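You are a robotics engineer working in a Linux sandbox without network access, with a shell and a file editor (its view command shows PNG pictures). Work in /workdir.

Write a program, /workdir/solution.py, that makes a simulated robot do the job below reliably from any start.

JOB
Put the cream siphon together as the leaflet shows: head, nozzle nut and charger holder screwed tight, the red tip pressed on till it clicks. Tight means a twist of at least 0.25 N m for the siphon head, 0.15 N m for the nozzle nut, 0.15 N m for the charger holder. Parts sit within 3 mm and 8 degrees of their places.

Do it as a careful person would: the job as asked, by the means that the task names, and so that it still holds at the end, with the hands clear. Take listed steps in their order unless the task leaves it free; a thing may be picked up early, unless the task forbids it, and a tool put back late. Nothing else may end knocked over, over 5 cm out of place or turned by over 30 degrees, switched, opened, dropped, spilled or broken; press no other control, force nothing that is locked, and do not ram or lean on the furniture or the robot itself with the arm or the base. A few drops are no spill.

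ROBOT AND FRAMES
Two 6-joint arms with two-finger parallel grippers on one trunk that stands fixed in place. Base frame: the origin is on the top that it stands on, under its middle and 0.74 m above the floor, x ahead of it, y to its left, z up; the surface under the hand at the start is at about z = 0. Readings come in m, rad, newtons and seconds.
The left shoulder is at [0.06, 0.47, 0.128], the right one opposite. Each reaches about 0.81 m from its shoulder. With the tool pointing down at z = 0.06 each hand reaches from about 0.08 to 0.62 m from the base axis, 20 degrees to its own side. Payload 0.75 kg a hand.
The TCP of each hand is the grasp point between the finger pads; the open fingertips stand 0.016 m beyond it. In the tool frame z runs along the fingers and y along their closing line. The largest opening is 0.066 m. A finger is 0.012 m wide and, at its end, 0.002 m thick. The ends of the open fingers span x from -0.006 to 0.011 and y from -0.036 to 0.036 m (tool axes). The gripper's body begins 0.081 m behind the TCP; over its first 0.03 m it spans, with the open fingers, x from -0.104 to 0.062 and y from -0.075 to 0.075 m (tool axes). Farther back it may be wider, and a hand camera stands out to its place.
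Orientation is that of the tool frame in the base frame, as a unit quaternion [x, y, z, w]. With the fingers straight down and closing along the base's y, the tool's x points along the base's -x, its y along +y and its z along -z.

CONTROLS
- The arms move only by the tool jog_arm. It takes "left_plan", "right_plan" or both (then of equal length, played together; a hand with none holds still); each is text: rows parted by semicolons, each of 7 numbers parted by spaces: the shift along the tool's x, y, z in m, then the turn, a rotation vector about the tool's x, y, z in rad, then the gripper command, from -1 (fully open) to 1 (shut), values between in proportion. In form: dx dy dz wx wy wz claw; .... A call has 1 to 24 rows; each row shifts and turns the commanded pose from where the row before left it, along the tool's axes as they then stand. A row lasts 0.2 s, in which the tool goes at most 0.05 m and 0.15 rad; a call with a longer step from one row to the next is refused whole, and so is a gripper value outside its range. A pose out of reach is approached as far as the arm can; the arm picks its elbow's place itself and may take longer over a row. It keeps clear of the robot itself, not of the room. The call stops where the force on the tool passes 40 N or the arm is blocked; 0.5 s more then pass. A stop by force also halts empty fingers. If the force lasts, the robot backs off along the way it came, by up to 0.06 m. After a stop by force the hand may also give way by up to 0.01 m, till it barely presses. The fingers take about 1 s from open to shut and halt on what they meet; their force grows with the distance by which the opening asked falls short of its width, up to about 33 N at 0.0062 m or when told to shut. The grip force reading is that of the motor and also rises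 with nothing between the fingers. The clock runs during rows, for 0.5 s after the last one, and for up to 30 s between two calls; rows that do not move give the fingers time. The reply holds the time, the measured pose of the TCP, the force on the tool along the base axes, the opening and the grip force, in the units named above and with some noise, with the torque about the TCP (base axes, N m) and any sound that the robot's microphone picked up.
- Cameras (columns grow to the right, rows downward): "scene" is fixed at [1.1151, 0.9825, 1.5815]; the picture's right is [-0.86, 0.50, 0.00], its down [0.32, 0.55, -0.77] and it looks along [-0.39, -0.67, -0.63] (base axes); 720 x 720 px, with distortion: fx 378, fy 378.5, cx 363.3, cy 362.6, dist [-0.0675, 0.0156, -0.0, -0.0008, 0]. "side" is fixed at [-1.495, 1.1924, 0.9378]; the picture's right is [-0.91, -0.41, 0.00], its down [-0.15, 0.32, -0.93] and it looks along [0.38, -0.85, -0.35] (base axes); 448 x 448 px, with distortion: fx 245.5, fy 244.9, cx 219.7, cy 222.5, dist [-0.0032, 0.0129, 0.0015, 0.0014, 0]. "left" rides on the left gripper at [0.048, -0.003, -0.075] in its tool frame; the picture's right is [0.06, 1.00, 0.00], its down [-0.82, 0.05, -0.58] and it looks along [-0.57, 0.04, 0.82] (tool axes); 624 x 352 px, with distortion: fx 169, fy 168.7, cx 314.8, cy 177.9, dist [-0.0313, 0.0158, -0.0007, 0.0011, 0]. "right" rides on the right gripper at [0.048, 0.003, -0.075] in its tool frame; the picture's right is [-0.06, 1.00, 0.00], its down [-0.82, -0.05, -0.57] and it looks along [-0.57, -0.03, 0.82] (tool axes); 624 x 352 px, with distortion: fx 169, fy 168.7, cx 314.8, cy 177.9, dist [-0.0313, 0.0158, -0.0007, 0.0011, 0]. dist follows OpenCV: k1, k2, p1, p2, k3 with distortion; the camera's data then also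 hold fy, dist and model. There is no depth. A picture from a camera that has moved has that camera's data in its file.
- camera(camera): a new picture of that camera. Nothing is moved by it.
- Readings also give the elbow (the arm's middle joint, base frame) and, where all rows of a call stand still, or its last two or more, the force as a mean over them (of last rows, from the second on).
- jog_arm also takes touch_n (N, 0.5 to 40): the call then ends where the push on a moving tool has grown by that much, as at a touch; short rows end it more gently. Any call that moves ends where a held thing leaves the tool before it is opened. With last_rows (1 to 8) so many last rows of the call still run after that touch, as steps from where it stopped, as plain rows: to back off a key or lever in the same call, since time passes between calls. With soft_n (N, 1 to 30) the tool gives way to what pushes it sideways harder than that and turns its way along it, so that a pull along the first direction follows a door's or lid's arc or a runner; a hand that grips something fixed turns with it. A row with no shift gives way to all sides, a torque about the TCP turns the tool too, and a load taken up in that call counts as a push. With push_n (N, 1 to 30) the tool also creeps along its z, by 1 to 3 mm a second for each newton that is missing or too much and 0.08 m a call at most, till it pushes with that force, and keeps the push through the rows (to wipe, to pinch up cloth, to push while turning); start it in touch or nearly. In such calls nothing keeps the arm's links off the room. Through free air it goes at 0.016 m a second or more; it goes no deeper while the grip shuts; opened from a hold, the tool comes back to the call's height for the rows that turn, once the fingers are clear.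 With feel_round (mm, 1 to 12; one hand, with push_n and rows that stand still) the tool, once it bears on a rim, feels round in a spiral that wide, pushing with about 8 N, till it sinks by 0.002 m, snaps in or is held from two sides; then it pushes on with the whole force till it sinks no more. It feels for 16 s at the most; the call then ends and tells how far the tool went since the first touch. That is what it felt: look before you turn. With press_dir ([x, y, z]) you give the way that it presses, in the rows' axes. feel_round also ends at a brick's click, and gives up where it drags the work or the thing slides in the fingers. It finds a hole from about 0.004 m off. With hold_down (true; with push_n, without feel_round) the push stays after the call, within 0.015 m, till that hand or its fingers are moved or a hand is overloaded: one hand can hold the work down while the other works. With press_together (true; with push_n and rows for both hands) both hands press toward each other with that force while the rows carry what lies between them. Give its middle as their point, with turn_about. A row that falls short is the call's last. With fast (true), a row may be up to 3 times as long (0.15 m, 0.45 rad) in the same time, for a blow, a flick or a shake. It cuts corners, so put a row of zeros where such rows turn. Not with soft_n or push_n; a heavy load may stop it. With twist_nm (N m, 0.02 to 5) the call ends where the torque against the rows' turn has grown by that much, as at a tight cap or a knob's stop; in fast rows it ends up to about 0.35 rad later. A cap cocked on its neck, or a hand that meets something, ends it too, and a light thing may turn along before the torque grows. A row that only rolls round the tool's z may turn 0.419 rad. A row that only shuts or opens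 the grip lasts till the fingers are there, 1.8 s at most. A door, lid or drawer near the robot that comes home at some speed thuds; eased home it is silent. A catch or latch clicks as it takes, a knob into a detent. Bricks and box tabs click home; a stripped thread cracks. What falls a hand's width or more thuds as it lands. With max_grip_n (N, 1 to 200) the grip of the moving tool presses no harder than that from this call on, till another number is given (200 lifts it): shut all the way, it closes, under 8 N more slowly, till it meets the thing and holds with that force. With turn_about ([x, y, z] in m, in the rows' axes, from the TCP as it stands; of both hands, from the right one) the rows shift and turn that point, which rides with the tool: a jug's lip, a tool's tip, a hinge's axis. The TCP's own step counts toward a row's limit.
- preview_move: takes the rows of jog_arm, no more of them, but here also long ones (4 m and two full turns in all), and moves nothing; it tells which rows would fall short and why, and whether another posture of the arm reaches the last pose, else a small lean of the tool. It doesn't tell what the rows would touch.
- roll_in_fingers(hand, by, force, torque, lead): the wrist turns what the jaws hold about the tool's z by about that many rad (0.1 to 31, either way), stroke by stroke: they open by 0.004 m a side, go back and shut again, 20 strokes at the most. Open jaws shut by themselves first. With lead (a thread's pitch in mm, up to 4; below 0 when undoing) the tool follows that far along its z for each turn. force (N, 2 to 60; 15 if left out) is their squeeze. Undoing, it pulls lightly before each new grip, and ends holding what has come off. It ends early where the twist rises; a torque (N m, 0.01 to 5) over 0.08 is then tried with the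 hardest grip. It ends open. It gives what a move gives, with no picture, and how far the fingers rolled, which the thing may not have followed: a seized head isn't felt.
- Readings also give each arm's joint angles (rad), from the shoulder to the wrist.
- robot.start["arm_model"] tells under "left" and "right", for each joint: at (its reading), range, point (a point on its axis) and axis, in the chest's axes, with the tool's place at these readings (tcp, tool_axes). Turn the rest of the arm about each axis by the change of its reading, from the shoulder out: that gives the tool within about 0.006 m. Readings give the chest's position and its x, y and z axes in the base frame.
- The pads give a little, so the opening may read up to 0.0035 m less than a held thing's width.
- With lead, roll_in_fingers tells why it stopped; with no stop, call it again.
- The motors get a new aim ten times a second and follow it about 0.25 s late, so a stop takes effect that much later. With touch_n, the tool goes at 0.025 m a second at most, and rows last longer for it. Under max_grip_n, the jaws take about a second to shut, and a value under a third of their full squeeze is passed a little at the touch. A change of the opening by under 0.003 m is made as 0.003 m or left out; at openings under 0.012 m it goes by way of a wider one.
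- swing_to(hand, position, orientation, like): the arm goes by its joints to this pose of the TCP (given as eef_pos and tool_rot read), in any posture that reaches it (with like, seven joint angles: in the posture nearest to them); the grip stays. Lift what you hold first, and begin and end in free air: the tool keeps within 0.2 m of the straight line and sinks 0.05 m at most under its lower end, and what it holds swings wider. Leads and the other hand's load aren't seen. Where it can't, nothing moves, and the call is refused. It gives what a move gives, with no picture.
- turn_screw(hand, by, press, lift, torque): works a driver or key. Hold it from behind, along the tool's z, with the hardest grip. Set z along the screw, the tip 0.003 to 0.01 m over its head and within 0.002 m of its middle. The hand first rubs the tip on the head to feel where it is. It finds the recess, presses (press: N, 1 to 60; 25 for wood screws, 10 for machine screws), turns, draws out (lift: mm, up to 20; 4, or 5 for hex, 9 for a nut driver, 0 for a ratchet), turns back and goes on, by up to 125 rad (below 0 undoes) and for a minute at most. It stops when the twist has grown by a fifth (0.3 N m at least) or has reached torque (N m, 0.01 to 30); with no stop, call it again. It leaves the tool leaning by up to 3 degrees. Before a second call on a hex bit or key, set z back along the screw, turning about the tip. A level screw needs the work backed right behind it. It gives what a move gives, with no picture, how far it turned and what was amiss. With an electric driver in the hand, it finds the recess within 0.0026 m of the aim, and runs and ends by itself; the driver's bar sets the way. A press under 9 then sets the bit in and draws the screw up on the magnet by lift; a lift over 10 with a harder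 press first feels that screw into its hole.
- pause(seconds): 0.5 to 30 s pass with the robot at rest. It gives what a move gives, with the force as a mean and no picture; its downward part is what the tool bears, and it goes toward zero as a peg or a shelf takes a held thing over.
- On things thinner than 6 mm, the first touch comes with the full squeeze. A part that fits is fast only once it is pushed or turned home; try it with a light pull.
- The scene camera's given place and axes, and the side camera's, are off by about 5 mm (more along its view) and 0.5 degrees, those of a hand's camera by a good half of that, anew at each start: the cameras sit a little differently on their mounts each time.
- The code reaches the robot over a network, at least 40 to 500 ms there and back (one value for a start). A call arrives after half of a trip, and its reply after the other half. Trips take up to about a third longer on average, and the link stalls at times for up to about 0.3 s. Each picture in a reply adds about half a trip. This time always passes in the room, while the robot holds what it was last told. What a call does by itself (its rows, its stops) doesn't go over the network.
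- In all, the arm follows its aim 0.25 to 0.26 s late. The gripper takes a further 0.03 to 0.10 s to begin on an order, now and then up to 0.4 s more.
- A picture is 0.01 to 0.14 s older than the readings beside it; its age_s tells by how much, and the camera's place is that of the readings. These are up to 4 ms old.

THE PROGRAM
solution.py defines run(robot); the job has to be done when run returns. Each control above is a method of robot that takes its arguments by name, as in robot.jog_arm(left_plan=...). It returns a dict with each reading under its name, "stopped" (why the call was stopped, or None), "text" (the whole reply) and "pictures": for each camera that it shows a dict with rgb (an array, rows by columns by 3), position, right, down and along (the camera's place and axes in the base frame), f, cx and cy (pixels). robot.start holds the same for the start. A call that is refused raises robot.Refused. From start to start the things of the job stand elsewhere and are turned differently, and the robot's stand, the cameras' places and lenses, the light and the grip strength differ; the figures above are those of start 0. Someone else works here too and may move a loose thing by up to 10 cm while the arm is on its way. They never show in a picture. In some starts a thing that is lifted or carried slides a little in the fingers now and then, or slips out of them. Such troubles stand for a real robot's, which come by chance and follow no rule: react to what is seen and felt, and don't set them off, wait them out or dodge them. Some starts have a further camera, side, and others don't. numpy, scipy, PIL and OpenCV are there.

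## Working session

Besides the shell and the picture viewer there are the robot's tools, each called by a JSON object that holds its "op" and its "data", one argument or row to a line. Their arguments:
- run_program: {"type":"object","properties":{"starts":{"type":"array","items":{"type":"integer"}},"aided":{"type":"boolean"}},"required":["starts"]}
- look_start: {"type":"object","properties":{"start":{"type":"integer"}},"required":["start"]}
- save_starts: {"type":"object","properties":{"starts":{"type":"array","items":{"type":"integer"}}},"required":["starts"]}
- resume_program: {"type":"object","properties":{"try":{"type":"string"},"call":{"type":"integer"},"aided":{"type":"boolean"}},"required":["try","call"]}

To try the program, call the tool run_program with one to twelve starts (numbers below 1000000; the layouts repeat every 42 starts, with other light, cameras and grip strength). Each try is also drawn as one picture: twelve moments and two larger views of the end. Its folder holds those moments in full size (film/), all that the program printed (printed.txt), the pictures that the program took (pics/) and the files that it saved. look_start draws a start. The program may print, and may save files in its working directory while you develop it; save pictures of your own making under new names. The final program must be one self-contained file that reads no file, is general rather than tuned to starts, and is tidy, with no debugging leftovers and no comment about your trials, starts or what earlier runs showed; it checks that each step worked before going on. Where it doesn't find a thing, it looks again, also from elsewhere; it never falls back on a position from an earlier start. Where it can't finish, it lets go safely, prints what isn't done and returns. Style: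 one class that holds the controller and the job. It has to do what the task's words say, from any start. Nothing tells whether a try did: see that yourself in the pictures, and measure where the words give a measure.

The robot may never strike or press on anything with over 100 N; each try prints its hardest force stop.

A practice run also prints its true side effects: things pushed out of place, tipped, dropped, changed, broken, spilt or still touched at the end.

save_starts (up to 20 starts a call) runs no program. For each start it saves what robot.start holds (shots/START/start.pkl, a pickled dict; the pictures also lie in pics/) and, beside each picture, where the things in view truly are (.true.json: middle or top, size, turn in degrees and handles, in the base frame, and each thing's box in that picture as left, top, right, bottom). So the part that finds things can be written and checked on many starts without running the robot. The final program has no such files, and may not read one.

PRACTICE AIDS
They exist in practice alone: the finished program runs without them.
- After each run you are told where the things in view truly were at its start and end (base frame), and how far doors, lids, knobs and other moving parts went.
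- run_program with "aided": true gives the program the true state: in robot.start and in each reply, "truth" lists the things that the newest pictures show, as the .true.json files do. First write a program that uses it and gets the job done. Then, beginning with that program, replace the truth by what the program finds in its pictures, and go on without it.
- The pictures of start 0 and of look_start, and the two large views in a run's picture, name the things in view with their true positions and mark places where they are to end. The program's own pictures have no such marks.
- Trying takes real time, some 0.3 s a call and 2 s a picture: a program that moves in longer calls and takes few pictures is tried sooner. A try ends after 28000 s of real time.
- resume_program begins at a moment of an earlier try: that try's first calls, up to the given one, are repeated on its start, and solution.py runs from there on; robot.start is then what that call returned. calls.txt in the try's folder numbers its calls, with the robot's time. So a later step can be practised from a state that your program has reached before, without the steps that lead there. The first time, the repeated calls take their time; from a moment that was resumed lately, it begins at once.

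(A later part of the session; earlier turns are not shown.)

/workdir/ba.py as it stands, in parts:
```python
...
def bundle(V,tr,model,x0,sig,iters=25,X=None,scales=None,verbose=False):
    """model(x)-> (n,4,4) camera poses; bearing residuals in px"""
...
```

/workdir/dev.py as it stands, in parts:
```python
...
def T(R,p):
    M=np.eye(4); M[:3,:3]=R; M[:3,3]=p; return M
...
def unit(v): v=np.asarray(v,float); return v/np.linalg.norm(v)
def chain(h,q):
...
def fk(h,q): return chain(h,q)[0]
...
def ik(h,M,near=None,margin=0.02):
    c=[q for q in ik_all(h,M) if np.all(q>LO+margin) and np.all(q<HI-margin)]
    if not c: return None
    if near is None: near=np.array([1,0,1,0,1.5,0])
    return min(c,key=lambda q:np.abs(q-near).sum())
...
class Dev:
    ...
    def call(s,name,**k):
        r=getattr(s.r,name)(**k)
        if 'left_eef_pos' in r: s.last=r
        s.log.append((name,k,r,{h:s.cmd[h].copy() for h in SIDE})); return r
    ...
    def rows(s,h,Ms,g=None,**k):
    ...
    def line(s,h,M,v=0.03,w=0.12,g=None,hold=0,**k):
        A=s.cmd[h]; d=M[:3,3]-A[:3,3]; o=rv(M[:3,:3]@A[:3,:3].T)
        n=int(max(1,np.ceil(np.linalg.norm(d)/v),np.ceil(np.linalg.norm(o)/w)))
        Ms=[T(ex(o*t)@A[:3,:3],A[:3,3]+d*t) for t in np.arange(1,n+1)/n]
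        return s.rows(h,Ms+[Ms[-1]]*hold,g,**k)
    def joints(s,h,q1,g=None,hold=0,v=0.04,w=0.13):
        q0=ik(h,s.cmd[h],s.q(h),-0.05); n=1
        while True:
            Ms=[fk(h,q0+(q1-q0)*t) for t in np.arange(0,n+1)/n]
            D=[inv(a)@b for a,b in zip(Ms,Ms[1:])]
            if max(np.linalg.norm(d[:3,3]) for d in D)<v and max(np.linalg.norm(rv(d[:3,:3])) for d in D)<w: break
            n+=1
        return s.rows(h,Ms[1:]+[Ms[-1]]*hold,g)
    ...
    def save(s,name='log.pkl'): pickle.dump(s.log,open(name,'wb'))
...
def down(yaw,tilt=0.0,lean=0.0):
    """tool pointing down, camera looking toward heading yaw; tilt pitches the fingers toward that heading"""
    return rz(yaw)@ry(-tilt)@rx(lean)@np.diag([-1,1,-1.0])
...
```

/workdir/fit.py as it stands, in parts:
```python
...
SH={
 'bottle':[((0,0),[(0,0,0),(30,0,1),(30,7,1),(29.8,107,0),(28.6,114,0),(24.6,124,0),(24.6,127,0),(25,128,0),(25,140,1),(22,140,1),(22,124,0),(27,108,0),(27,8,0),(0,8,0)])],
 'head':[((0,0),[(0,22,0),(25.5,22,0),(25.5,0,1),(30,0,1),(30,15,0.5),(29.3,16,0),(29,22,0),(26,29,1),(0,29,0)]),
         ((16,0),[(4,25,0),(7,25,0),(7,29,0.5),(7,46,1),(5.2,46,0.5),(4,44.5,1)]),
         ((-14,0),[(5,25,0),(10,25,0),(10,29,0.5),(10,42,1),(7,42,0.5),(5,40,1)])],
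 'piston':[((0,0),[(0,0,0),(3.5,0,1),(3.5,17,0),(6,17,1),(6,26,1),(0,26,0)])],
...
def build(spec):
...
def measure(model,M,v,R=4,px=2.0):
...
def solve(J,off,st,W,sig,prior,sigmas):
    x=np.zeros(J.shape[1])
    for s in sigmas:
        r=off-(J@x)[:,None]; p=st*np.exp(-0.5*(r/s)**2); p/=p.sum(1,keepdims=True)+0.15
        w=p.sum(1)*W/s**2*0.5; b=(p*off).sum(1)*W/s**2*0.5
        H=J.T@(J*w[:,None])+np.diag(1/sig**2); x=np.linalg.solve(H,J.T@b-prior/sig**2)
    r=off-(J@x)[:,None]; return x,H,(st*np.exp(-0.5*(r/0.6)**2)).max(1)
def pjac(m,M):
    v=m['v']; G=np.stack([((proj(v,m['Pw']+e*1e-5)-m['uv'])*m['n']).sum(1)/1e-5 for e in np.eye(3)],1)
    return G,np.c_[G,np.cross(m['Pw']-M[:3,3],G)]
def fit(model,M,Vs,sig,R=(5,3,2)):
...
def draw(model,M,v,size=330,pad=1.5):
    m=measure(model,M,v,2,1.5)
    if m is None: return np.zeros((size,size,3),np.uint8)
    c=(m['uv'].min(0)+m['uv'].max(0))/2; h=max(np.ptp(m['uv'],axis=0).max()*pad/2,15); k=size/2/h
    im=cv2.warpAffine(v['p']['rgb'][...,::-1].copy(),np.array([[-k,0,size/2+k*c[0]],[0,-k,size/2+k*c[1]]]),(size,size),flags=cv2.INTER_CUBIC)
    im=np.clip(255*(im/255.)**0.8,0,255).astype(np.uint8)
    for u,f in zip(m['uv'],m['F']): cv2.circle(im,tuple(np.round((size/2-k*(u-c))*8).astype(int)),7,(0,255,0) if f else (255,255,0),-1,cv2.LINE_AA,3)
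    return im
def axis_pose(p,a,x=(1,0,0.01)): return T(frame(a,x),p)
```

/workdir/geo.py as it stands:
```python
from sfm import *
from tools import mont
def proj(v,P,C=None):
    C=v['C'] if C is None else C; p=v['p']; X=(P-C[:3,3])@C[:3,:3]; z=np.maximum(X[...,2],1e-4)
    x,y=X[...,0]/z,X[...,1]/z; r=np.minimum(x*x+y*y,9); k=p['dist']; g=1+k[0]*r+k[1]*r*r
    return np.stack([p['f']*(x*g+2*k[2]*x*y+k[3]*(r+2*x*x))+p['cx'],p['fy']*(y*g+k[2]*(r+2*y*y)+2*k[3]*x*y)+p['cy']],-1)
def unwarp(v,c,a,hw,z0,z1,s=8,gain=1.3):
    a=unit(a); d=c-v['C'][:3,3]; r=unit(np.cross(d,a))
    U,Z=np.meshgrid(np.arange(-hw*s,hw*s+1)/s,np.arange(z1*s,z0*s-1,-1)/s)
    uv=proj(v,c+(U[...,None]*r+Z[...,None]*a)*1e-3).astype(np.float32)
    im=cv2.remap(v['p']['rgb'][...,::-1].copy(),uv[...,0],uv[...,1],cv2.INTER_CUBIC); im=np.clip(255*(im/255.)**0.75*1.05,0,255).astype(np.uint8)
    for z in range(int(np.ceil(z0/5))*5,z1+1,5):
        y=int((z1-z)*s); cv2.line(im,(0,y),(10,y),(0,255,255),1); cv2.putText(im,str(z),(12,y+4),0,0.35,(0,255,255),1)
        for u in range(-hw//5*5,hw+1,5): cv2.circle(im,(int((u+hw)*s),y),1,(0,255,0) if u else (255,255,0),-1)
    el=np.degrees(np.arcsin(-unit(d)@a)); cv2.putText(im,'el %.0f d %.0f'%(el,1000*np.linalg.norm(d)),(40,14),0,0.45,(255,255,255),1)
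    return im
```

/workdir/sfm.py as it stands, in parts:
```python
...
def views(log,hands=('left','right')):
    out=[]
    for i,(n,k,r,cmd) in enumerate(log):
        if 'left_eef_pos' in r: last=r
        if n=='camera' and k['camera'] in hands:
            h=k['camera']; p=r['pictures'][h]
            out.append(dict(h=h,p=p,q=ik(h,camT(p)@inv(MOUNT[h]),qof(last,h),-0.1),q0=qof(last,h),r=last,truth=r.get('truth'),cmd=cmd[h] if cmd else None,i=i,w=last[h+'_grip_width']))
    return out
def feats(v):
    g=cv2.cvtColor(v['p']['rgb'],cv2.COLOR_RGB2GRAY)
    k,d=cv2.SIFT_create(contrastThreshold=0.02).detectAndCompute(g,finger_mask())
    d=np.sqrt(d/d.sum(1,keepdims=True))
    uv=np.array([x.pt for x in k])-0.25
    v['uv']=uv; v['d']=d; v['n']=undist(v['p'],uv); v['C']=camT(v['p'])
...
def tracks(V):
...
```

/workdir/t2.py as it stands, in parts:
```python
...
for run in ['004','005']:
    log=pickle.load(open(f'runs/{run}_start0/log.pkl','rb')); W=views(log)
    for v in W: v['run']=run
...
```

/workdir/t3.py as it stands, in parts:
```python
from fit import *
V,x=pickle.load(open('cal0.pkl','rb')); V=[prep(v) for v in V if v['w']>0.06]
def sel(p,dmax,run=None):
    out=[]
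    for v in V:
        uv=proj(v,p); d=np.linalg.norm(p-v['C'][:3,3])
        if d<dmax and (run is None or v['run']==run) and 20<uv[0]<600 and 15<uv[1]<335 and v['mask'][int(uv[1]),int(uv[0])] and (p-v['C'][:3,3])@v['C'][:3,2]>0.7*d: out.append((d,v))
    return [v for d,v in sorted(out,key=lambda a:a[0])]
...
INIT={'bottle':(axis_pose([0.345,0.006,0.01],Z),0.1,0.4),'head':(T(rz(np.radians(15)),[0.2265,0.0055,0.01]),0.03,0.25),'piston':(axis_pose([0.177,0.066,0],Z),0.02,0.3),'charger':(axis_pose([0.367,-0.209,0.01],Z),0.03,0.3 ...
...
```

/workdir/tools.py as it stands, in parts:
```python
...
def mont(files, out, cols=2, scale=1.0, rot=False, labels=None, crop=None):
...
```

View /workdir/v/a.png

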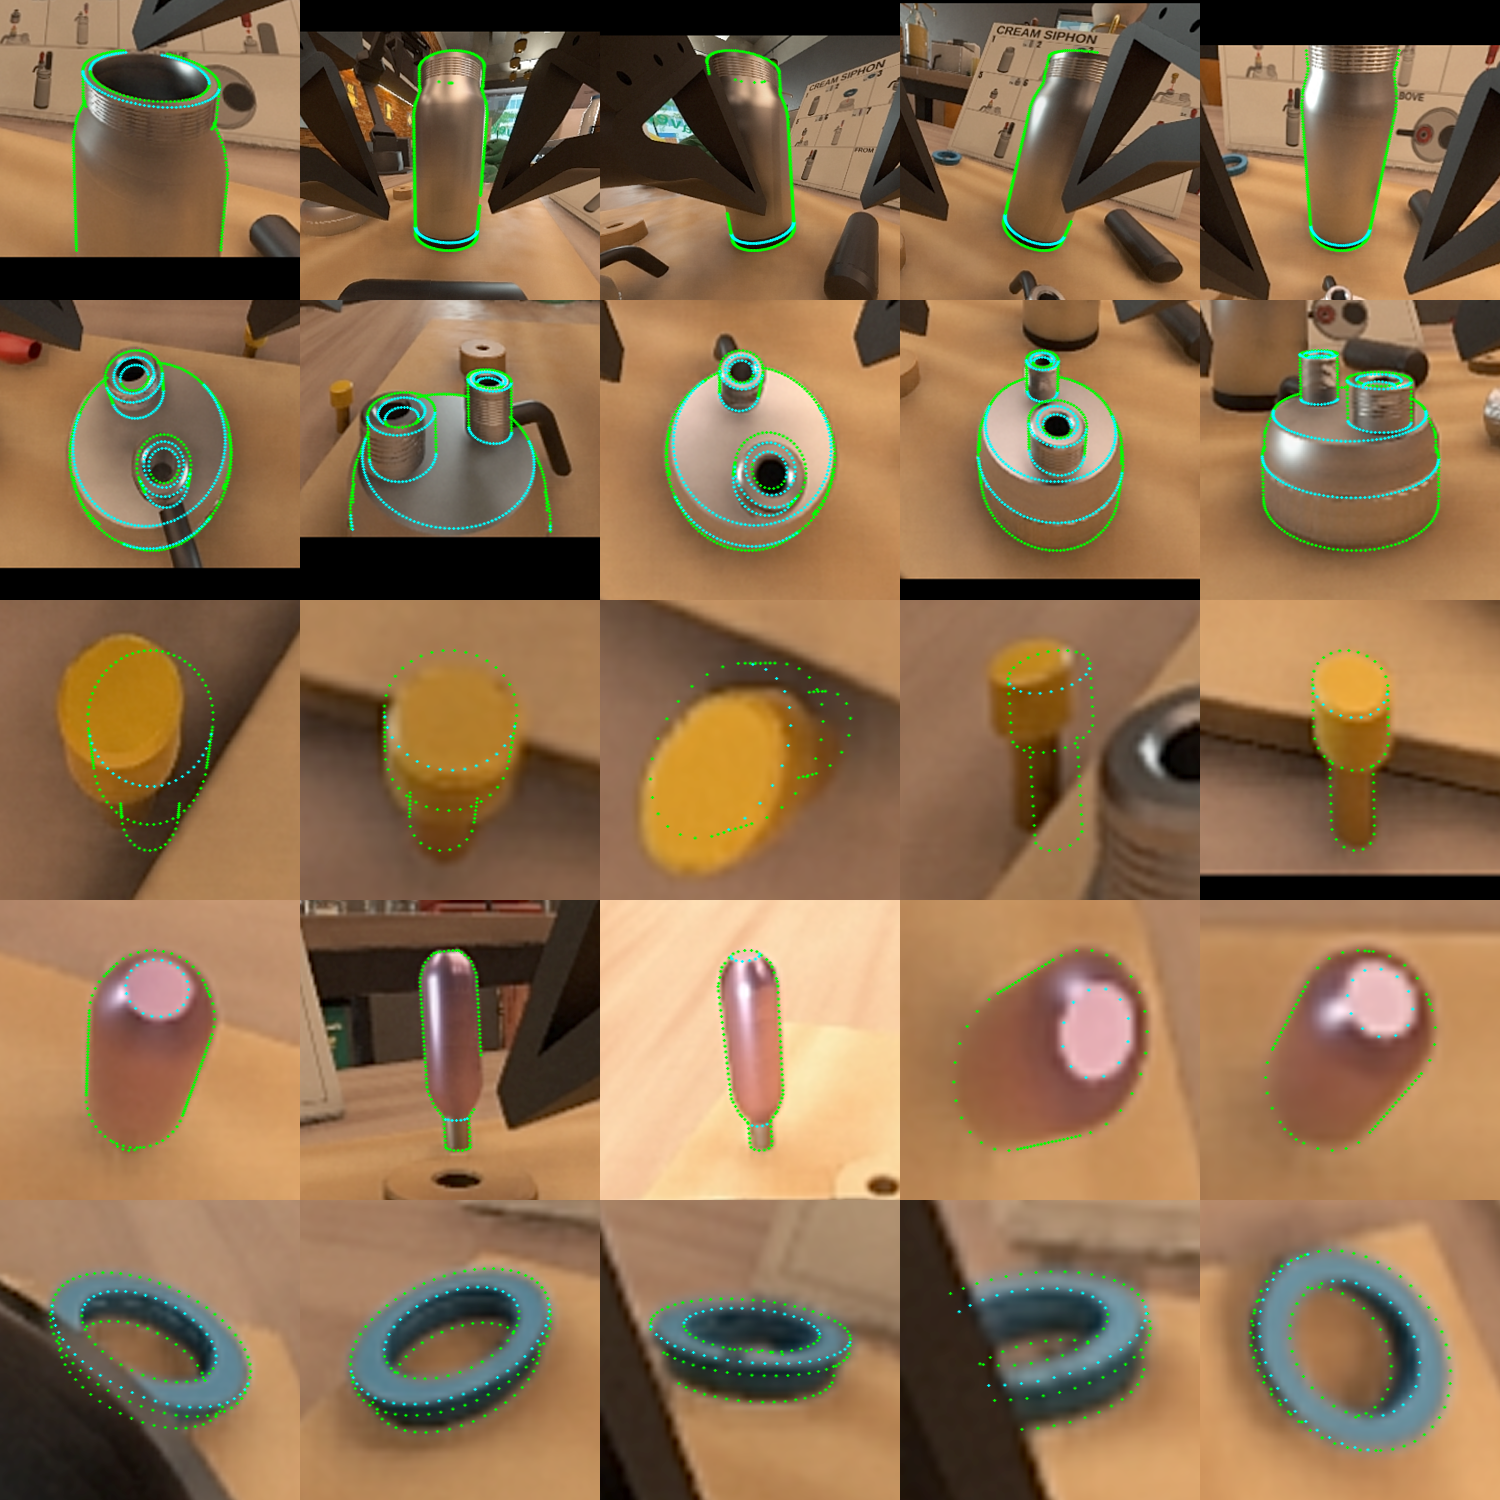

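```bash
cd /workdir; cat > t4.py <<'EOF'
from t3 import *
import copy
def shapefit(spec,Ms,Vss,sig,free=0.6,rounds=(3,2,2,2),ties=()):
    spec=[(list(a),[list(p) for p in pr]) for a,pr in spec]; idx={}
    for k,(a,pr) in enumerate(spec):
        for i,p in enumerate(pr):
            if p[0]>0: idx[(k,i,0)]=idx.setdefault(('r',k,p[0]),len(set(idx.values())))
            if p[1]>0: idx[(k,i,1)]=idx.setdefault(('z',p[1]),len(set(idx.values())))
        if k: idx[(k,'at')]=len(set(idx.values()))
    ns=len(set(idx.values())); Ms=list(Ms); nv=sum(len(v) for v in Vss); dv=np.zeros((nv,3))
    for r in rounds:
        mod=build(spec); Js=[]; ms=[]; vi=-1
        for g,(M,Vs) in enumerate(zip(Ms,Vss)):
          for v in Vs:
            vi+=1; Mv=T(M[:3,:3],M[:3,3]+dv[vi]); m=measure(mod,Mv,v,r,1.5)
            if m is None: continue
            G,Jp=pjac(m,Mv); Gl=G@M[:3,:3]/1000; J=np.zeros((len(G),ns+6*len(Ms)+3*nv)); J[:,ns+6*g:ns+6*g+6]=Jp; J[:,ns+6*len(Ms)+3*vi:][:,:3]=G
            for row,(k,i,t,a) in enumerate(m['I']):
                k,i=int(k),int(i); n=len(spec[k][1])
                for ii,w in ((i,1-t),((i+1)%n,t)):
                    if (k,ii,0) in idx: J[row,idx[(k,ii,0)]]+=w*(Gl[row,0]*np.cos(a)+Gl[row,1]*np.sin(a))
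                    if (k,ii,1) in idx: J[row,idx[(k,ii,1)]]+=w*Gl[row,2]
                if k: J[row,idx[(k,'at')]]+=Gl[row,0]
            Js.append(J); ms.append(m)
        cat=lambda k:np.concatenate([m[k] for m in ms]); S=np.r_[[free]*ns,np.tile(sig,len(Ms)),[0.0002]*3*nv]
        x,H,sc=solve(np.concatenate(Js),cat('off'),cat('st'),cat('W'),S,np.r_[np.zeros(len(S)-3*nv),dv.ravel()],np.geomspace(r*0.6,0.5,8))
        for key,j in idx.items():
            if key[0] in ('r','z'): continue
            if key[1]=='at': spec[key[0]][0][0]+=x[j]
            else: spec[key[0]][1][key[1]][key[2]]+=x[j]
        for g in range(len(Ms)): y=x[ns+6*g:][:6]; Ms[g]=T(ex(y[3:])@Ms[g][:3,:3],Ms[g][:3,3]+y[:3])
        dv+=x[ns+6*len(Ms):].reshape(-1,3)
    print('score %.2f'%np.average(sc,weights=cat('W')),[(tuple(np.round(a,2).tolist()),[tuple(np.round(p,1).tolist()) for p in pr]) for a,pr in spec]); return spec,Ms
if __name__=='__main__':
    res=pickle.load(open('poses0.pkl','rb')); res['piston']=axis_pose([0.1738,0.066,0.0008],Z); ims=[]
    SH['head']=[((0,0),[(0,22,0),(25.5,22,0),(25.5,0,1),(30,0,1),(30,15,0.5),(29.3,16,0),(29.1,22,0),(26,29,1),(0,29,0)]),
         ((16,0),[(4,25,0),(7,25,0),(7,29,0.5),(7,46,1),(4.6,46,0.5),(4,45,1)]),
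         ((-14,0),[(4.6,25,0),(10,25,0),(10,29,0.5),(10,40,0),(9,41.5,1),(6,41.5,0.5),(4.6,40.1,1)])]
    for n in ['bottle','head','piston','charger','gasket']:
        M,zc,dm=INIT[n]; M=res[n]; Vs=sel(M[:3,3]+[0,0,zc],dm)[:16]
        print(n); sp,Ms=shapefit(SH[n],[M],[Vs],[0.003,0.003,0.0005,0.001,0.001,0.1 if n=='head' else 1e-4]); print(Ms[0][:3,3]*1000); mod=build(sp)
        if n in('head','piston'): ims+=[draw(mod,Ms[0],v,300,1.3) for v in Vs[:5]]
    for n,nm,a,L in [('nut','nozzle nut',[-1,-0.19,0],34),('tip','tulip tip',[0.27,1,0],38),('holder','charger holder',[-1,-0.2,0],73)]:
        Ms=[];Vss=[]
        for run in ['004','005']:
            v0=[v for v in V if v['run']==run]; p=np.array([t for t in v0[-12 if run=='004' else -17]['truth']+v0[0]['truth'] if t['name']==nm][0]['centre']); Vs=sel(p,0.2,run)[:5]
            best=max((fit(build(SH[n]),axis_pose(p+[-0.0025,0,0.001]-unit(rz(da)@a)*L/2000*s,s*(rz(da)@a),Z),Vs,[0.005]*3+[0.1]*3) for da in (-0.15,0,0.15) for s in (1,-1)),key=lambda r:r[1])
            Ms.append(best[0]); Vss.append(Vs); print(n,run,best[1],best[0][:3,2],best[0][:3,3]+best[0][:3,2]*L/2000-p)
        sp,Ms=shapefit(SH[n],Ms,Vss,[0.003,0.003,0.003,0.02,0.02,0.02]); mod=build(sp)
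        ims+=([draw(mod,Ms[1],v,300,1.3) for v in Vss[1][:3]]+[draw(mod,Ms[0],v,300,1.3) for v in Vss[0]]*2)[:5]
    mont(ims,'v/a.png',cols=5,labels=['']*50)
EOF
time python3 t4.py
```

```text
bottle
score 0.79 [((0, 0), [(0, 0, 0), (30.0, 0.0, 1.0), (30.0, 9.2, 1.0), (29.9, 106.9, 0.0), (28.5, 114.8, 0.0), (24.2, 122.4, 0.0), (24.2, 127.4, 0.0), (24.0, 126.8, 0.0), (24.0, 139.0, 1.0), (21.4, 139.0, 1.0), (21.4, 122.4, 0.0), (27.0, 108.0, 0.0), (27.0, 8.0, 0.0), (0.0, 8.0, 0.0)])]
[342.3648   6.0578  11.7013]
head
score 0.68 [((0, 0), [(0.0, 19.7, 0.0), (25.5, 19.7, 0.0), (25.5, 0.0, 1.0), (29.8, 0.0, 1.0), (29.8, 13.3, 0.5), (30.1, 14.3, 0.0), (29.9, 19.7, 0.0), (26.9, 26.7, 1.0), (0.0, 26.7, 0.0)]), ((16.15, 0.0), [(4.3, 25.0, 0.0), (7.1, 25.0, 0.0), (7.1, 26.7, 0.5), (7.1, 44.4, 1.0), (4.5, 44.4, 0.5), (4.3, 43.4, 1.0)]), ((-15.53, 0.0), [(4.9, 25.0, 0.0), (8.9, 25.0, 0.0), (8.9, 26.7, 0.5), (8.9, 39.5, 0.0), (9.4, 40.7, 1.0), (4.8, 40.7, 0.5), (4.9, 40.1, 1.0)])]
[223.3452   5.2271  12.9914]
piston
score 0.71 [((0, 0), [(0, 0, 0), (3.5, 0.0, 1.0), (3.5, 15.8, 0.0), (5.9, 15.8, 1.0), (5.9, 24.2, 1.0), (0.0, 24.2, 0.0)])]
[173.9096  65.1853   3.1642]
charger
score 0.92 [((0, 0), [(0, 0, 0), (4.2, 0.0, 1.0), (4.2, 11.0, 0.5), (6.9, 14.8, 0.0), (8.8, 20.2, 0.0), (8.8, 55.9, 0.0), (7.7, 60.3, 0.0), (4.5, 63.9, 0.5), (0.0, 63.9, 0.0)])]
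[ 365.2615 -209.4201    9.629 ]
gasket
score 0.86 [((0, 0), [(15.8, 0.0, 1.0), (20.3, 0.0, 1.0), (23.3, 9.5, 0.0), (23.2, 9.5, 1.0), (23.2, 9.8, 1.0), (15.8, 9.8, 1.0)])]
[456.1245 154.1377  11.5152]
nut 004 0.5692456057890024 [-0.9658 -0.2557  0.0427] [-0.0022 -0.0013 -0.0006]
nut 005 0.5568184193487076 [-0.9727 -0.2314  0.0173] [-0.0033 -0.0007  0.0005]
score 0.70 [((0, 0), [(7.5, 0.0, 1.0), (11.6, 0.0, 1.0), (11.6, 17.2, 0.5), (11.2, 20.5, 1.0), (3.2, 20.5, 0.5), (3.2, 33.1, 1.0), (3.2, 33.1, 1.0), (3.2, 17.2, 0.0), (7.5, 17.2, 0.0)])]
tip 004 0.6532016504972572 [0.2786 0.9569 0.0821] [-0.0028 -0.0007 -0.0005]
tip 005 0.5347881262880486 [0.2742 0.9598 0.0602] [-0.0037 -0.0009  0.0013]
score 0.78 [((0, 0), [(4.8, 0.0, 1.0), (7.7, 0.0, 1.0), (7.7, 16.1, 0.0), (9.1, 25.7, 0.0), (7.9, 32.8, 0.0), (5.5, 37.6, 1.0), (4.5, 37.6, 1.0)])]
holder 004 0 [-0.9989 -0.0474  0.    ] [-0.0025  0.      0.001 ]
holder 005 0.21402502627549938 [-0.9977 -0.0665  0.0129] [-0.0009 -0.0005 -0.0004]
score 0.32 [((0, 0), [(10.5, 0.0, 1.0), (13.4, 0.0, 1.0), (13.4, 66.3, 0.0), (11.7, 72.4, 1.0), (0.0, 72.4, 0.0), (0.0, 69.0, 0.0), (10.5, 69.0, 0.0)])]
real	0m3.496s
user	0m5.211s
sys	0m0.299s
```

View /workdir/v/a.png

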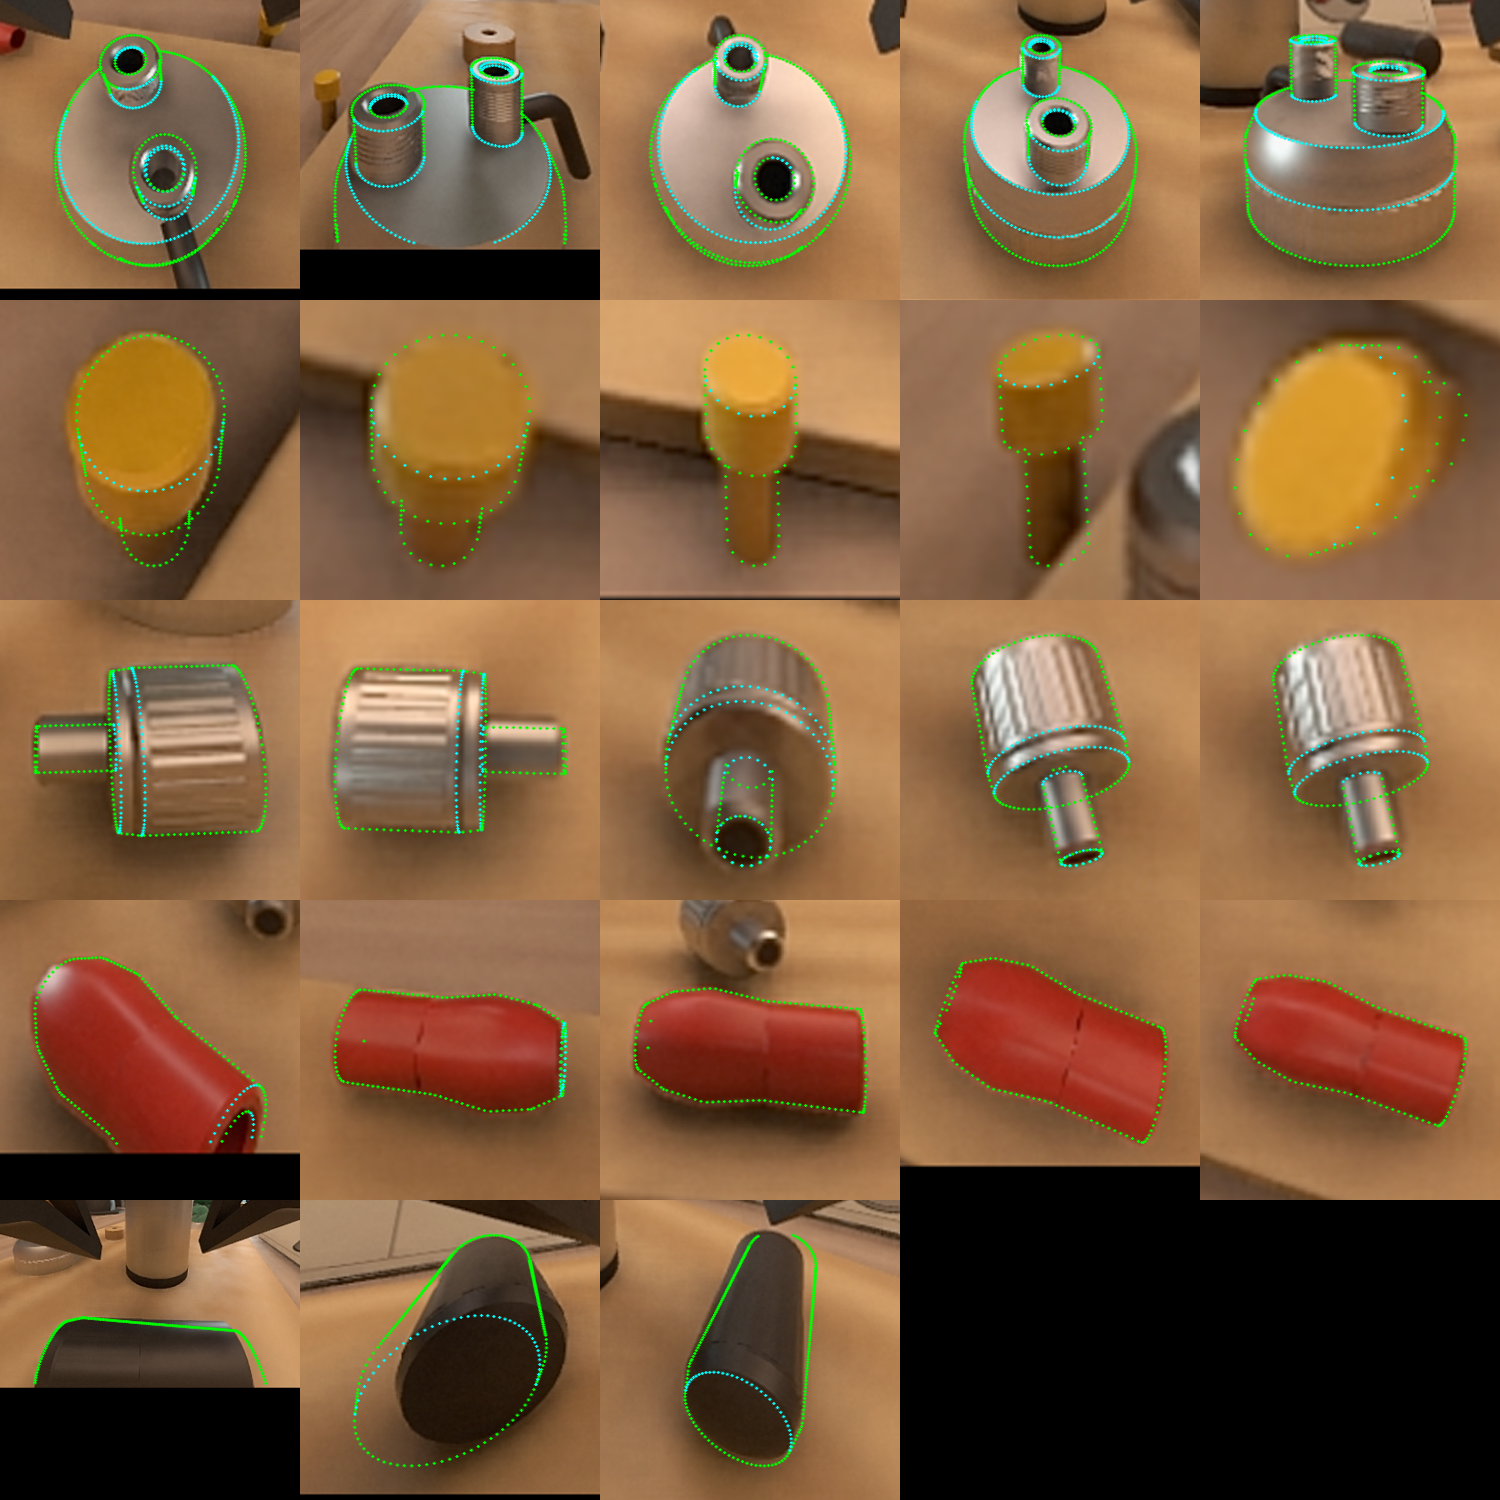

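```bash
cd /workdir; cat > t5.py <<'EOF'
from ba import *
import os
def grav(h,q):
    M,a,p=chain(h,q); S,E,W=p[0],p[2],p[3]
    pts=[((S+E)/2,0.8,1),((E+W)/2,0.7,2),(W+0.09*M[:3,2]-0.02*M[:3,0],0.9,5)]
    return np.array([sum(m*9.81*np.cross(c-p[j],[0,0,-1])@a[j] for c,m,l in pts if l>=j) for j in range(6)])
if not os.path.exists('tr2.pkl'):
    V=[]
    for run in ['004','005']: V+=views(pickle.load(open(f'runs/{run}_start0/log.pkl','rb')))
    U=[v for v in V if v['w']>0.06]; U=[v for i,v in enumerate(U) if i not in (36,52,54,56,57,53,55)]
    for v in U: feats(v)
    tr=tracks(U); pickle.dump((U,tr),open('tr2.pkl','wb'))
U,tr=pickle.load(open('tr2.pkl','rb'))
for v in U: v['g']=grav(v['h'],v['q']); v['dq']=ik(v['h'],v['cmd'],v['q'],-0.1)-v['q']
def cam(v,o,ext):
    q=v['q']+o[:6]; k=12; B=np.eye(4); dl=np.zeros(3)
    for e in ext:
        y=o[k:k+6]; k+=6
        if e=='grav': q=q+y*v['g']
        if e=='sgrav': q=q+y*np.tanh(v['g']/0.05)
        if e=='lag': q=q+y*np.tanh(v['dq']/0.003)
        if e=='scale': q=q+y*(v['q']-[1,0.3,1.2,0,1.5,0.5])
        if e=='sin': q=q+y*np.sin(v['q'])
        if e=='cos': q=q+y*np.cos(v['q'])
        if e=='base': S=np.array([0.06,0.47*SIDE[v['h']],0]); R=ex([y[3],y[4],0]); B=T(R,S-R@S+y[:3])
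        if e=='len': dl=y
    M,a,p=chain(v['h'],q); M[:3,3]+=dl[0]*unit(p[2]-p[0])+dl[1]*unit(p[3]-p[2])+dl[2]*a[1]
    return B@M@T(ex(o[9:12]),o[6:9])@MOUNT[v['h']]
PR=dict(grav=0.01,sgrav=0.005,lag=0.005,scale=0.02,sin=0.01,cos=0.01,base=0.003,len=0.002)
def go(ext,X=None,x1=None):
    k=12+6*len(ext); sig=np.tile(np.r_[[0.04]*6,[0.003]*3,[0.006]*3,np.repeat([PR[e] for e in ext],6)],2)
    model=lambda x:np.array([cam(v,x[:k] if v['h']=='left' else x[k:],ext) for v in U])
    x,X,e,sd,ci,pi=bundle(U,tr,model,np.zeros(2*k),sig,iters=14)
    print(ext,'med %.3f cost %.1f'%(np.median(e),np.log(1+(e/0.5)**2).sum())); print(np.round(np.c_[x[:k].reshape(-1,6),x[k:].reshape(-1,6)]*1000,1))
    return x,model(x)
if __name__=='__main__':
    for ext in [[],['grav'],['sgrav'],['lag'],['scale'],['base'],['len']]: go(ext)
EOF
time python3 t5.py 2>&1 | grep -v Warn
```

```text
[] med 0.276 cost 8066.1
[[ -3.9  -0.4  -1.1   8.3  20.4  15.3  20.    6.2  -2.3 -50.9   6.3 -52. ]
 [  1.2   1.5   5.5  -3.    1.4  -0.3   1.    3.    1.4   0.4   0.8  -1.2]]
['grav'] med 0.270 cost 8040.2
[[ -3.7  -0.5 -13.5   8.4  22.1  15.6  20.1   7.2  -1.9 -50.6   7.2 -52.1]
 [  1.3   1.5   4.9  -3.1   1.8  -0.4   1.2   3.    1.    0.3   1.   -1.2]
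 [  0.    0.1   3.   -1.8  -5.4  11.6   0.   -0.1  -0.4  -1.8  -1.8  11. ]]
['sgrav'] med 0.270 cost 8048.4
[[ -3.7  -0.6  -1.5   8.4  21.1  15.8  20.3   6.1  -2.6 -50.7   6.7 -52. ]
 [  1.2   1.5   5.6  -3.    1.7  -0.4   1.1   3.    1.4   0.4   1.2  -1.2]
 [ -0.   -0.   -0.   -0.    0.1   0.9  -0.    0.1  -0.   -0.2  -0.2   0.9]]
['lag'] med 0.276 cost 8051.9
[[ -4.   -0.5  -0.5   8.8  20.5  15.1  20.3   6.2  -2.4 -50.8   6.3 -51.9]
 [  1.1   1.4   5.2  -3.1   1.7  -0.3   1.    3.    1.5   0.5   0.9  -1.2]
 [ -0.5  -0.1  -0.1  -0.2   0.2   0.8   0.1  -0.1  -0.   -0.2   0.1  -0.1]]
['scale'] med 0.275 cost 8053.0
[[ -3.8  -0.3  -0.8   8.4  20.5  15.2  20.3   5.7  -3.2 -51.2   7.1 -52.1]
 [  1.3   1.7   4.6  -2.7   1.2  -0.3   1.2   3.    1.3   0.3   0.5  -1.2]
 [  0.6   1.9   1.5   2.    1.8  -0.2   0.8   1.6   1.8   0.5   0.6   0.6]]
['base'] med 0.270 cost 8001.1
[[ -3.5  -4.2   1.4   7.5  20.5  14.2  18.    6.8  -1.9 -50.7   6.5 -52. ]
 [  1.5   1.7   5.5  -3.2   0.   -0.3   0.9   2.9   1.2   0.3   1.4  -1.2]
 [  0.1  -0.8   1.4  -0.    5.2   0.   -0.2   0.7  -1.3  -1.2  -5.3   0. ]]
['len'] med 0.271 cost 8042.9
[[ -3.6  -1.7  -0.    9.   21.   14.8  18.2   5.8  -1.9 -51.3   6.4 -52.2]
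 [  1.4   1.6   5.3  -3.1   1.1  -0.3   1.1   2.9   1.6   0.1   0.8  -1.2]
 [  0.6   0.2   1.5   0.    0.    0.    0.9   0.6   0.7   0.    0.    0. ]]
real	0m35.013s
user	0m57.936s
sys	0m1.889s
```

```bash
cd /workdir; python3 - <<'EOF'
from fit import *
V,x=pickle.load(open('cal0.pkl','rb'))
def plane(v,C,o,ex_,ey,u0,u1,v0,v1,s=6,g=0.5):
    U,W=np.meshgrid(np.arange(u0*s,u1*s+1)/s,np.arange(v0*s,v1*s+1)/s)
    uv=proj(v,np.array(o)+(U[...,None]*np.array(ex_)+W[...,None]*np.array(ey))*1e-3,C).astype(np.float32)
    im=cv2.remap(v['p']['rgb'][...,::-1].copy(),uv[...,0],uv[...,1],cv2.INTER_CUBIC); im=np.clip(255*(im/255.)**g*1.2,0,255).astype(np.uint8)
    for b in range(-200,200,10):
        if v0<=b<=v1: cv2.putText(im,str(b),(2,int((b-v0)*s)+4),0,0.35,(0,255,255),1)
        for a in range(-200,200,10): cv2.circle(im,(int((a-u0)*s),int((b-v0)*s)),1 if a else 2,(0,255,0) if a else (255,255,0),-1)
    return im
ims=[]
for h,i in (('right',30),('left',41)):
    v=[u for u in V if u['w']>0.06][i]; o=x[:12] if h=='left' else x[12:]; print(v['h'],v['w']); C=T(ex(o[9:12]),o[6:9])@MOUNT[h]
    for s in (1,-1): ims.append(plane(v,C,[0,s*0.033,0],[1,0,0],[0,0,1],-30,30,-75,25))
mont(ims,'v/a.png',cols=4,labels=['']*9)
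R=[v for v in V if v['run']=='005' and v['h']=='right'][:5]; ims=[]
for v,k in zip(R[:3],[0,1,0]):
    L=fk('left',qof(v['r'],'left')+x[:6]); C=inv(L)@v['C']
    ims.append(plane(v,C,[0,0,0],[1-k,k,0],[0,0,1],-115,115,-260,30,s=2.2,g=0.45))
mont(ims,'v/b.png',cols=3,labels=['']*9)
a=cv2.imread('v/a.png'); b=cv2.imread('v/b.png'); mont([a,b],'v/a.png',cols=1,labels=['',''])
EOF
```

```text
right 0.0661
left 0.0661
```

View /workdir/v/a.png

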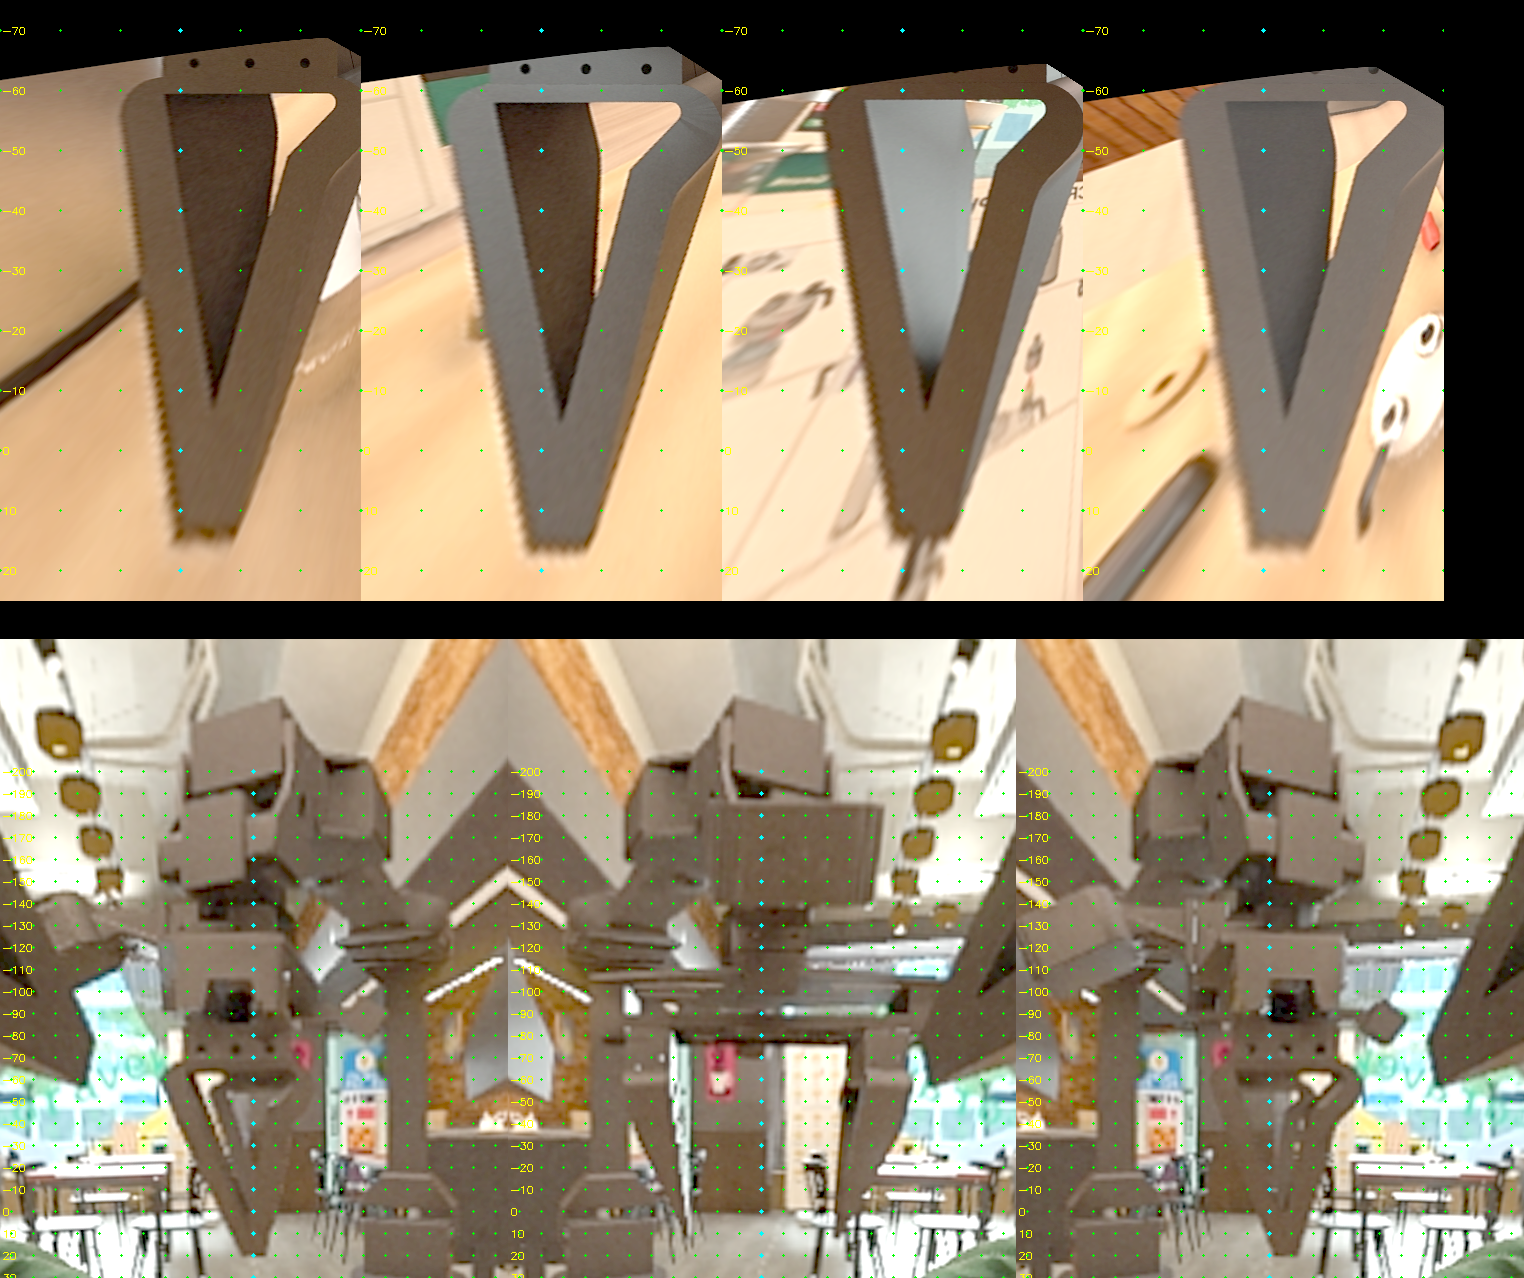

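```bash
cd /workdir; cat > solution.py <<'EOF'
import sys; sys.path.insert(0,'/workdir')
from dev import *
OFF={'right':np.array([20,6,-2,-51,6,-52])*1e-3,'left':np.zeros(6)}
def run(robot):
    d=Dev(robot); h='right'
    def go(p,R,g=None): d.joints(h,ik(h,T(R,p),d.q(h))-OFF[h],g=g,hold=2)
    try:
        for p in ([0.12,-0.01,0.22],[0.1,-0.2,0.06]):
            go([p[0],p[1],0.24],down(1.5),1); go(p,down(1.5))
            q0=ik(h,d.cmd[h],d.q(h)); d.log.append(('mark',{},{},None))
            for a in list(range(0,41,10))+[44,48]+list(range(44,-9,-4))+list(range(-4,45,4)):
                d.rows(h,[fk(h,q0+a*1e-3*np.array([1,-1,1,1,-1,1]))]*2)
            d.call('pause',seconds=2)
        go([0.1,-0.2,0.03],down(1.5)); d.log.append(('mark',{},{},None))
        d.line(h,T(d.cmd[h][:3,:3],d.cmd[h][:3,3]-[0,0,0.03]),v=0.002,touch_n=3)
        d.call('jog_arm',right_plan='0 0 0 0 0 0 1; 0 0 0 0 0 0 1')
        d.call('jog_arm',right_plan='0 0 0 0 0 0 1; 0 0 0 0 0 0 1;0 0 0 0 0 0 1; 0 0 0 0 0 0 1',push_n=15)
        d.call('jog_arm',right_plan='0 0 0 0 0 0 1; 0 0 0 0 0 0 1')
        d.call('jog_arm',right_plan='0 0 -0.02 0 0 0 1; 0 0 0 0 0 0 1')
        d.call('jog_arm',right_plan='0 0 -0.03 0 0 0 1; 0 0 0 0 0 0 0')
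        d.call('roll_in_fingers',hand=h,by=3.0,lead=2.0,torque=0.2)
        d.call('jog_arm',right_plan='0 0 0 0 0 0 0; 0 0 0 0 0 0 0')
        for g in [-1,-0.5,0,0.5,0.7,0.9]: d.call('jog_arm',right_plan='0 0 0 0 0 0 %f'%g)
    finally:
        d.save()
EOF
```

```text
(no output)
```

{"op": "run_program", "data": {
  "starts": [0,1]
}}

```text
start 0: the program ran to its end; ended at 129 s after 89 calls; force stops 1, the hardest at 48 N; side effects: none; picture: runs/006_start0/film.png
truly, at the start (base frame, m): siphon bottle middle [0.345, 0.006, 0.08], turned 127.0 degrees; head gasket middle [0.459, 0.153, 0.016], turned -120.0 degrees; valve piston middle [0.177, 0.066, 0.013], turned 128.0 degrees; gas charger middle [0.367, -0.209, 0.042], turned -59.0 degrees; siphon head middle [0.236, 0.008, 0.033], turned -165.0 degrees; nozzle nut middle [0.22, -0.08, 0.022], turned -169.0 degrees; charger holder middle [0.347, -0.087, 0.024], turned -78.0 degrees; tulip tip middle [0.17, -0.073, 0.019], turned -107.0 degrees; siphon parts board middle [0.302, -0.035, 0.014], turned -106.0 degrees; siphon leaflet middle [0.597, -0.032, 0.133], turned -100.0 degrees
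truly, at the end (base frame, m): siphon bottle middle [0.345, 0.006, 0.08], turned 127.0 degrees; head gasket middle [0.459, 0.153, 0.016], turned -120.0 degrees; valve piston middle [0.177, 0.066, 0.013], turned 128.0 degrees; gas charger middle [0.367, -0.209, 0.042], turned -59.0 degrees; siphon head middle [0.236, 0.008, 0.033], turned -165.0 degrees; nozzle nut middle [0.221, -0.086, 0.021], turned -76.0 degrees; charger holder middle [0.347, -0.089, 0.023], turned -82.0 degrees; tulip tip middle [0.166, -0.072, 0.019], turned 175.0 degrees; siphon parts board middle [0.302, -0.035, 0.014], turned -106.0 degrees; hand grinder body middle [0.099, -0.232, -0.227], turned -100.0 degrees; grinder leaflet middle [0.313, -0.228, -0.187], turned -100.0 degrees; copper hopper middle [0.137, -0.076, -0.284], turned -100.0 degrees; grinder parts board middle [0.061, -0.226, -0.315], turned -100.0 degrees; hand grinder drawer middle [0.103, -0.4, -0.289], turned -100.0 degrees; ring burr middle [0.013, -0.03, -0.3], turned -100.0 degrees; siphon leaflet middle [0.597, -0.032, 0.133], turned -100.0 degrees
stopped stopped in row 12 (right hand): the arm was blocked (hand on the other arm); the commanded pose is now the measured one
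stopped stopped in row 15 (right hand): the force on the tool changed by as much as was asked; the commanded pose now lies on the row's line, as far along as the tool got

start 1: the program ran to its end; ended at 104 s after 89 calls; force stops 0; side effects: none; picture: runs/006_start1/film.png
truly, at the start (base frame, m): siphon bottle middle [0.384, 0.072, 0.08], turned -73.0 degrees; head gasket middle [0.178, 0.285, 0.011], turned -144.0 degrees; valve piston middle [0.209, 0.176, 0.023], turned -135.0 degrees; gas charger middle [0.517, -0.172, 0.042], turned 103.0 degrees; siphon head middle [0.227, 0.064, 0.033], turned -158.0 degrees; nozzle nut middle [0.293, 0.003, 0.021], turned 155.0 degrees; charger holder middle [0.357, -0.126, 0.023], turned 51.0 degrees; tulip tip middle [0.24, 0.187, 0.019], turned 103.0 degrees; siphon parts board middle [0.35, 0.045, 0.014], turned -82.0 degrees; siphon leaflet middle [0.606, 0.084, 0.133], turned -82.0 degrees; green staff t-shirt middle [0.354, 0.501, 0.04], its own corners (two of the hem, then the upper outer ends) [[0.431, 0.402, 0.002], [0.233, 0.501, 0.002], [0.241, 0.485, 0.019], [0.406, 0.509, 0.001]], the middle of its top edge [0.274, 0.547, 0.011], 14% lying open
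truly, at the end (base frame, m): siphon bottle middle [0.384, 0.072, 0.08], turned -73.0 degrees; head gasket middle [0.178, 0.285, 0.011], turned -144.0 degrees; valve piston middle [0.209, 0.176, 0.023], turned -135.0 degrees; gas charger middle [0.517, -0.172, 0.042], turned 103.0 degrees; siphon head middle [0.227, 0.064, 0.033], turned -158.0 degrees; nozzle nut middle [0.293, 0.003, 0.021], turned 155.0 degrees; charger holder middle [0.357, -0.126, 0.023], turned 51.0 degrees; tulip tip middle [0.24, 0.187, 0.019], turned 103.0 degrees; siphon parts board middle [0.35, 0.045, 0.014], turned -82.0 degrees; hand grinder body middle [0.205, -0.256, -0.227], turned -83.0 degrees; cone burr middle [0.069, -0.167, -0.299], turned -83.0 degrees; copper hopper middle [0.197, -0.096, -0.284], turned -83.0 degrees; ring burr middle [0.065, -0.087, -0.3], turned -83.0 degrees; siphon leaflet middle [0.606, 0.084, 0.133], turned -82.0 degrees; grinder parts board middle [0.167, -0.261, -0.315], turned -83.0 degrees; green staff t-shirt middle [0.354, 0.501, 0.04], its own corners (two of the hem, then the upper outer ends) [[0.431, 0.402, 0.002], [0.233, 0.501, 0.002], [0.241, 0.485, 0.019], [0.406, 0.509, 0.001]], the middle of its top edge [0.274, 0.547, 0.011], 14% lying open
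stopped stopped in row 14 (right hand): the force on the tool changed by as much as was asked; the commanded pose now lies on the row's line, as far along as the tool got
```

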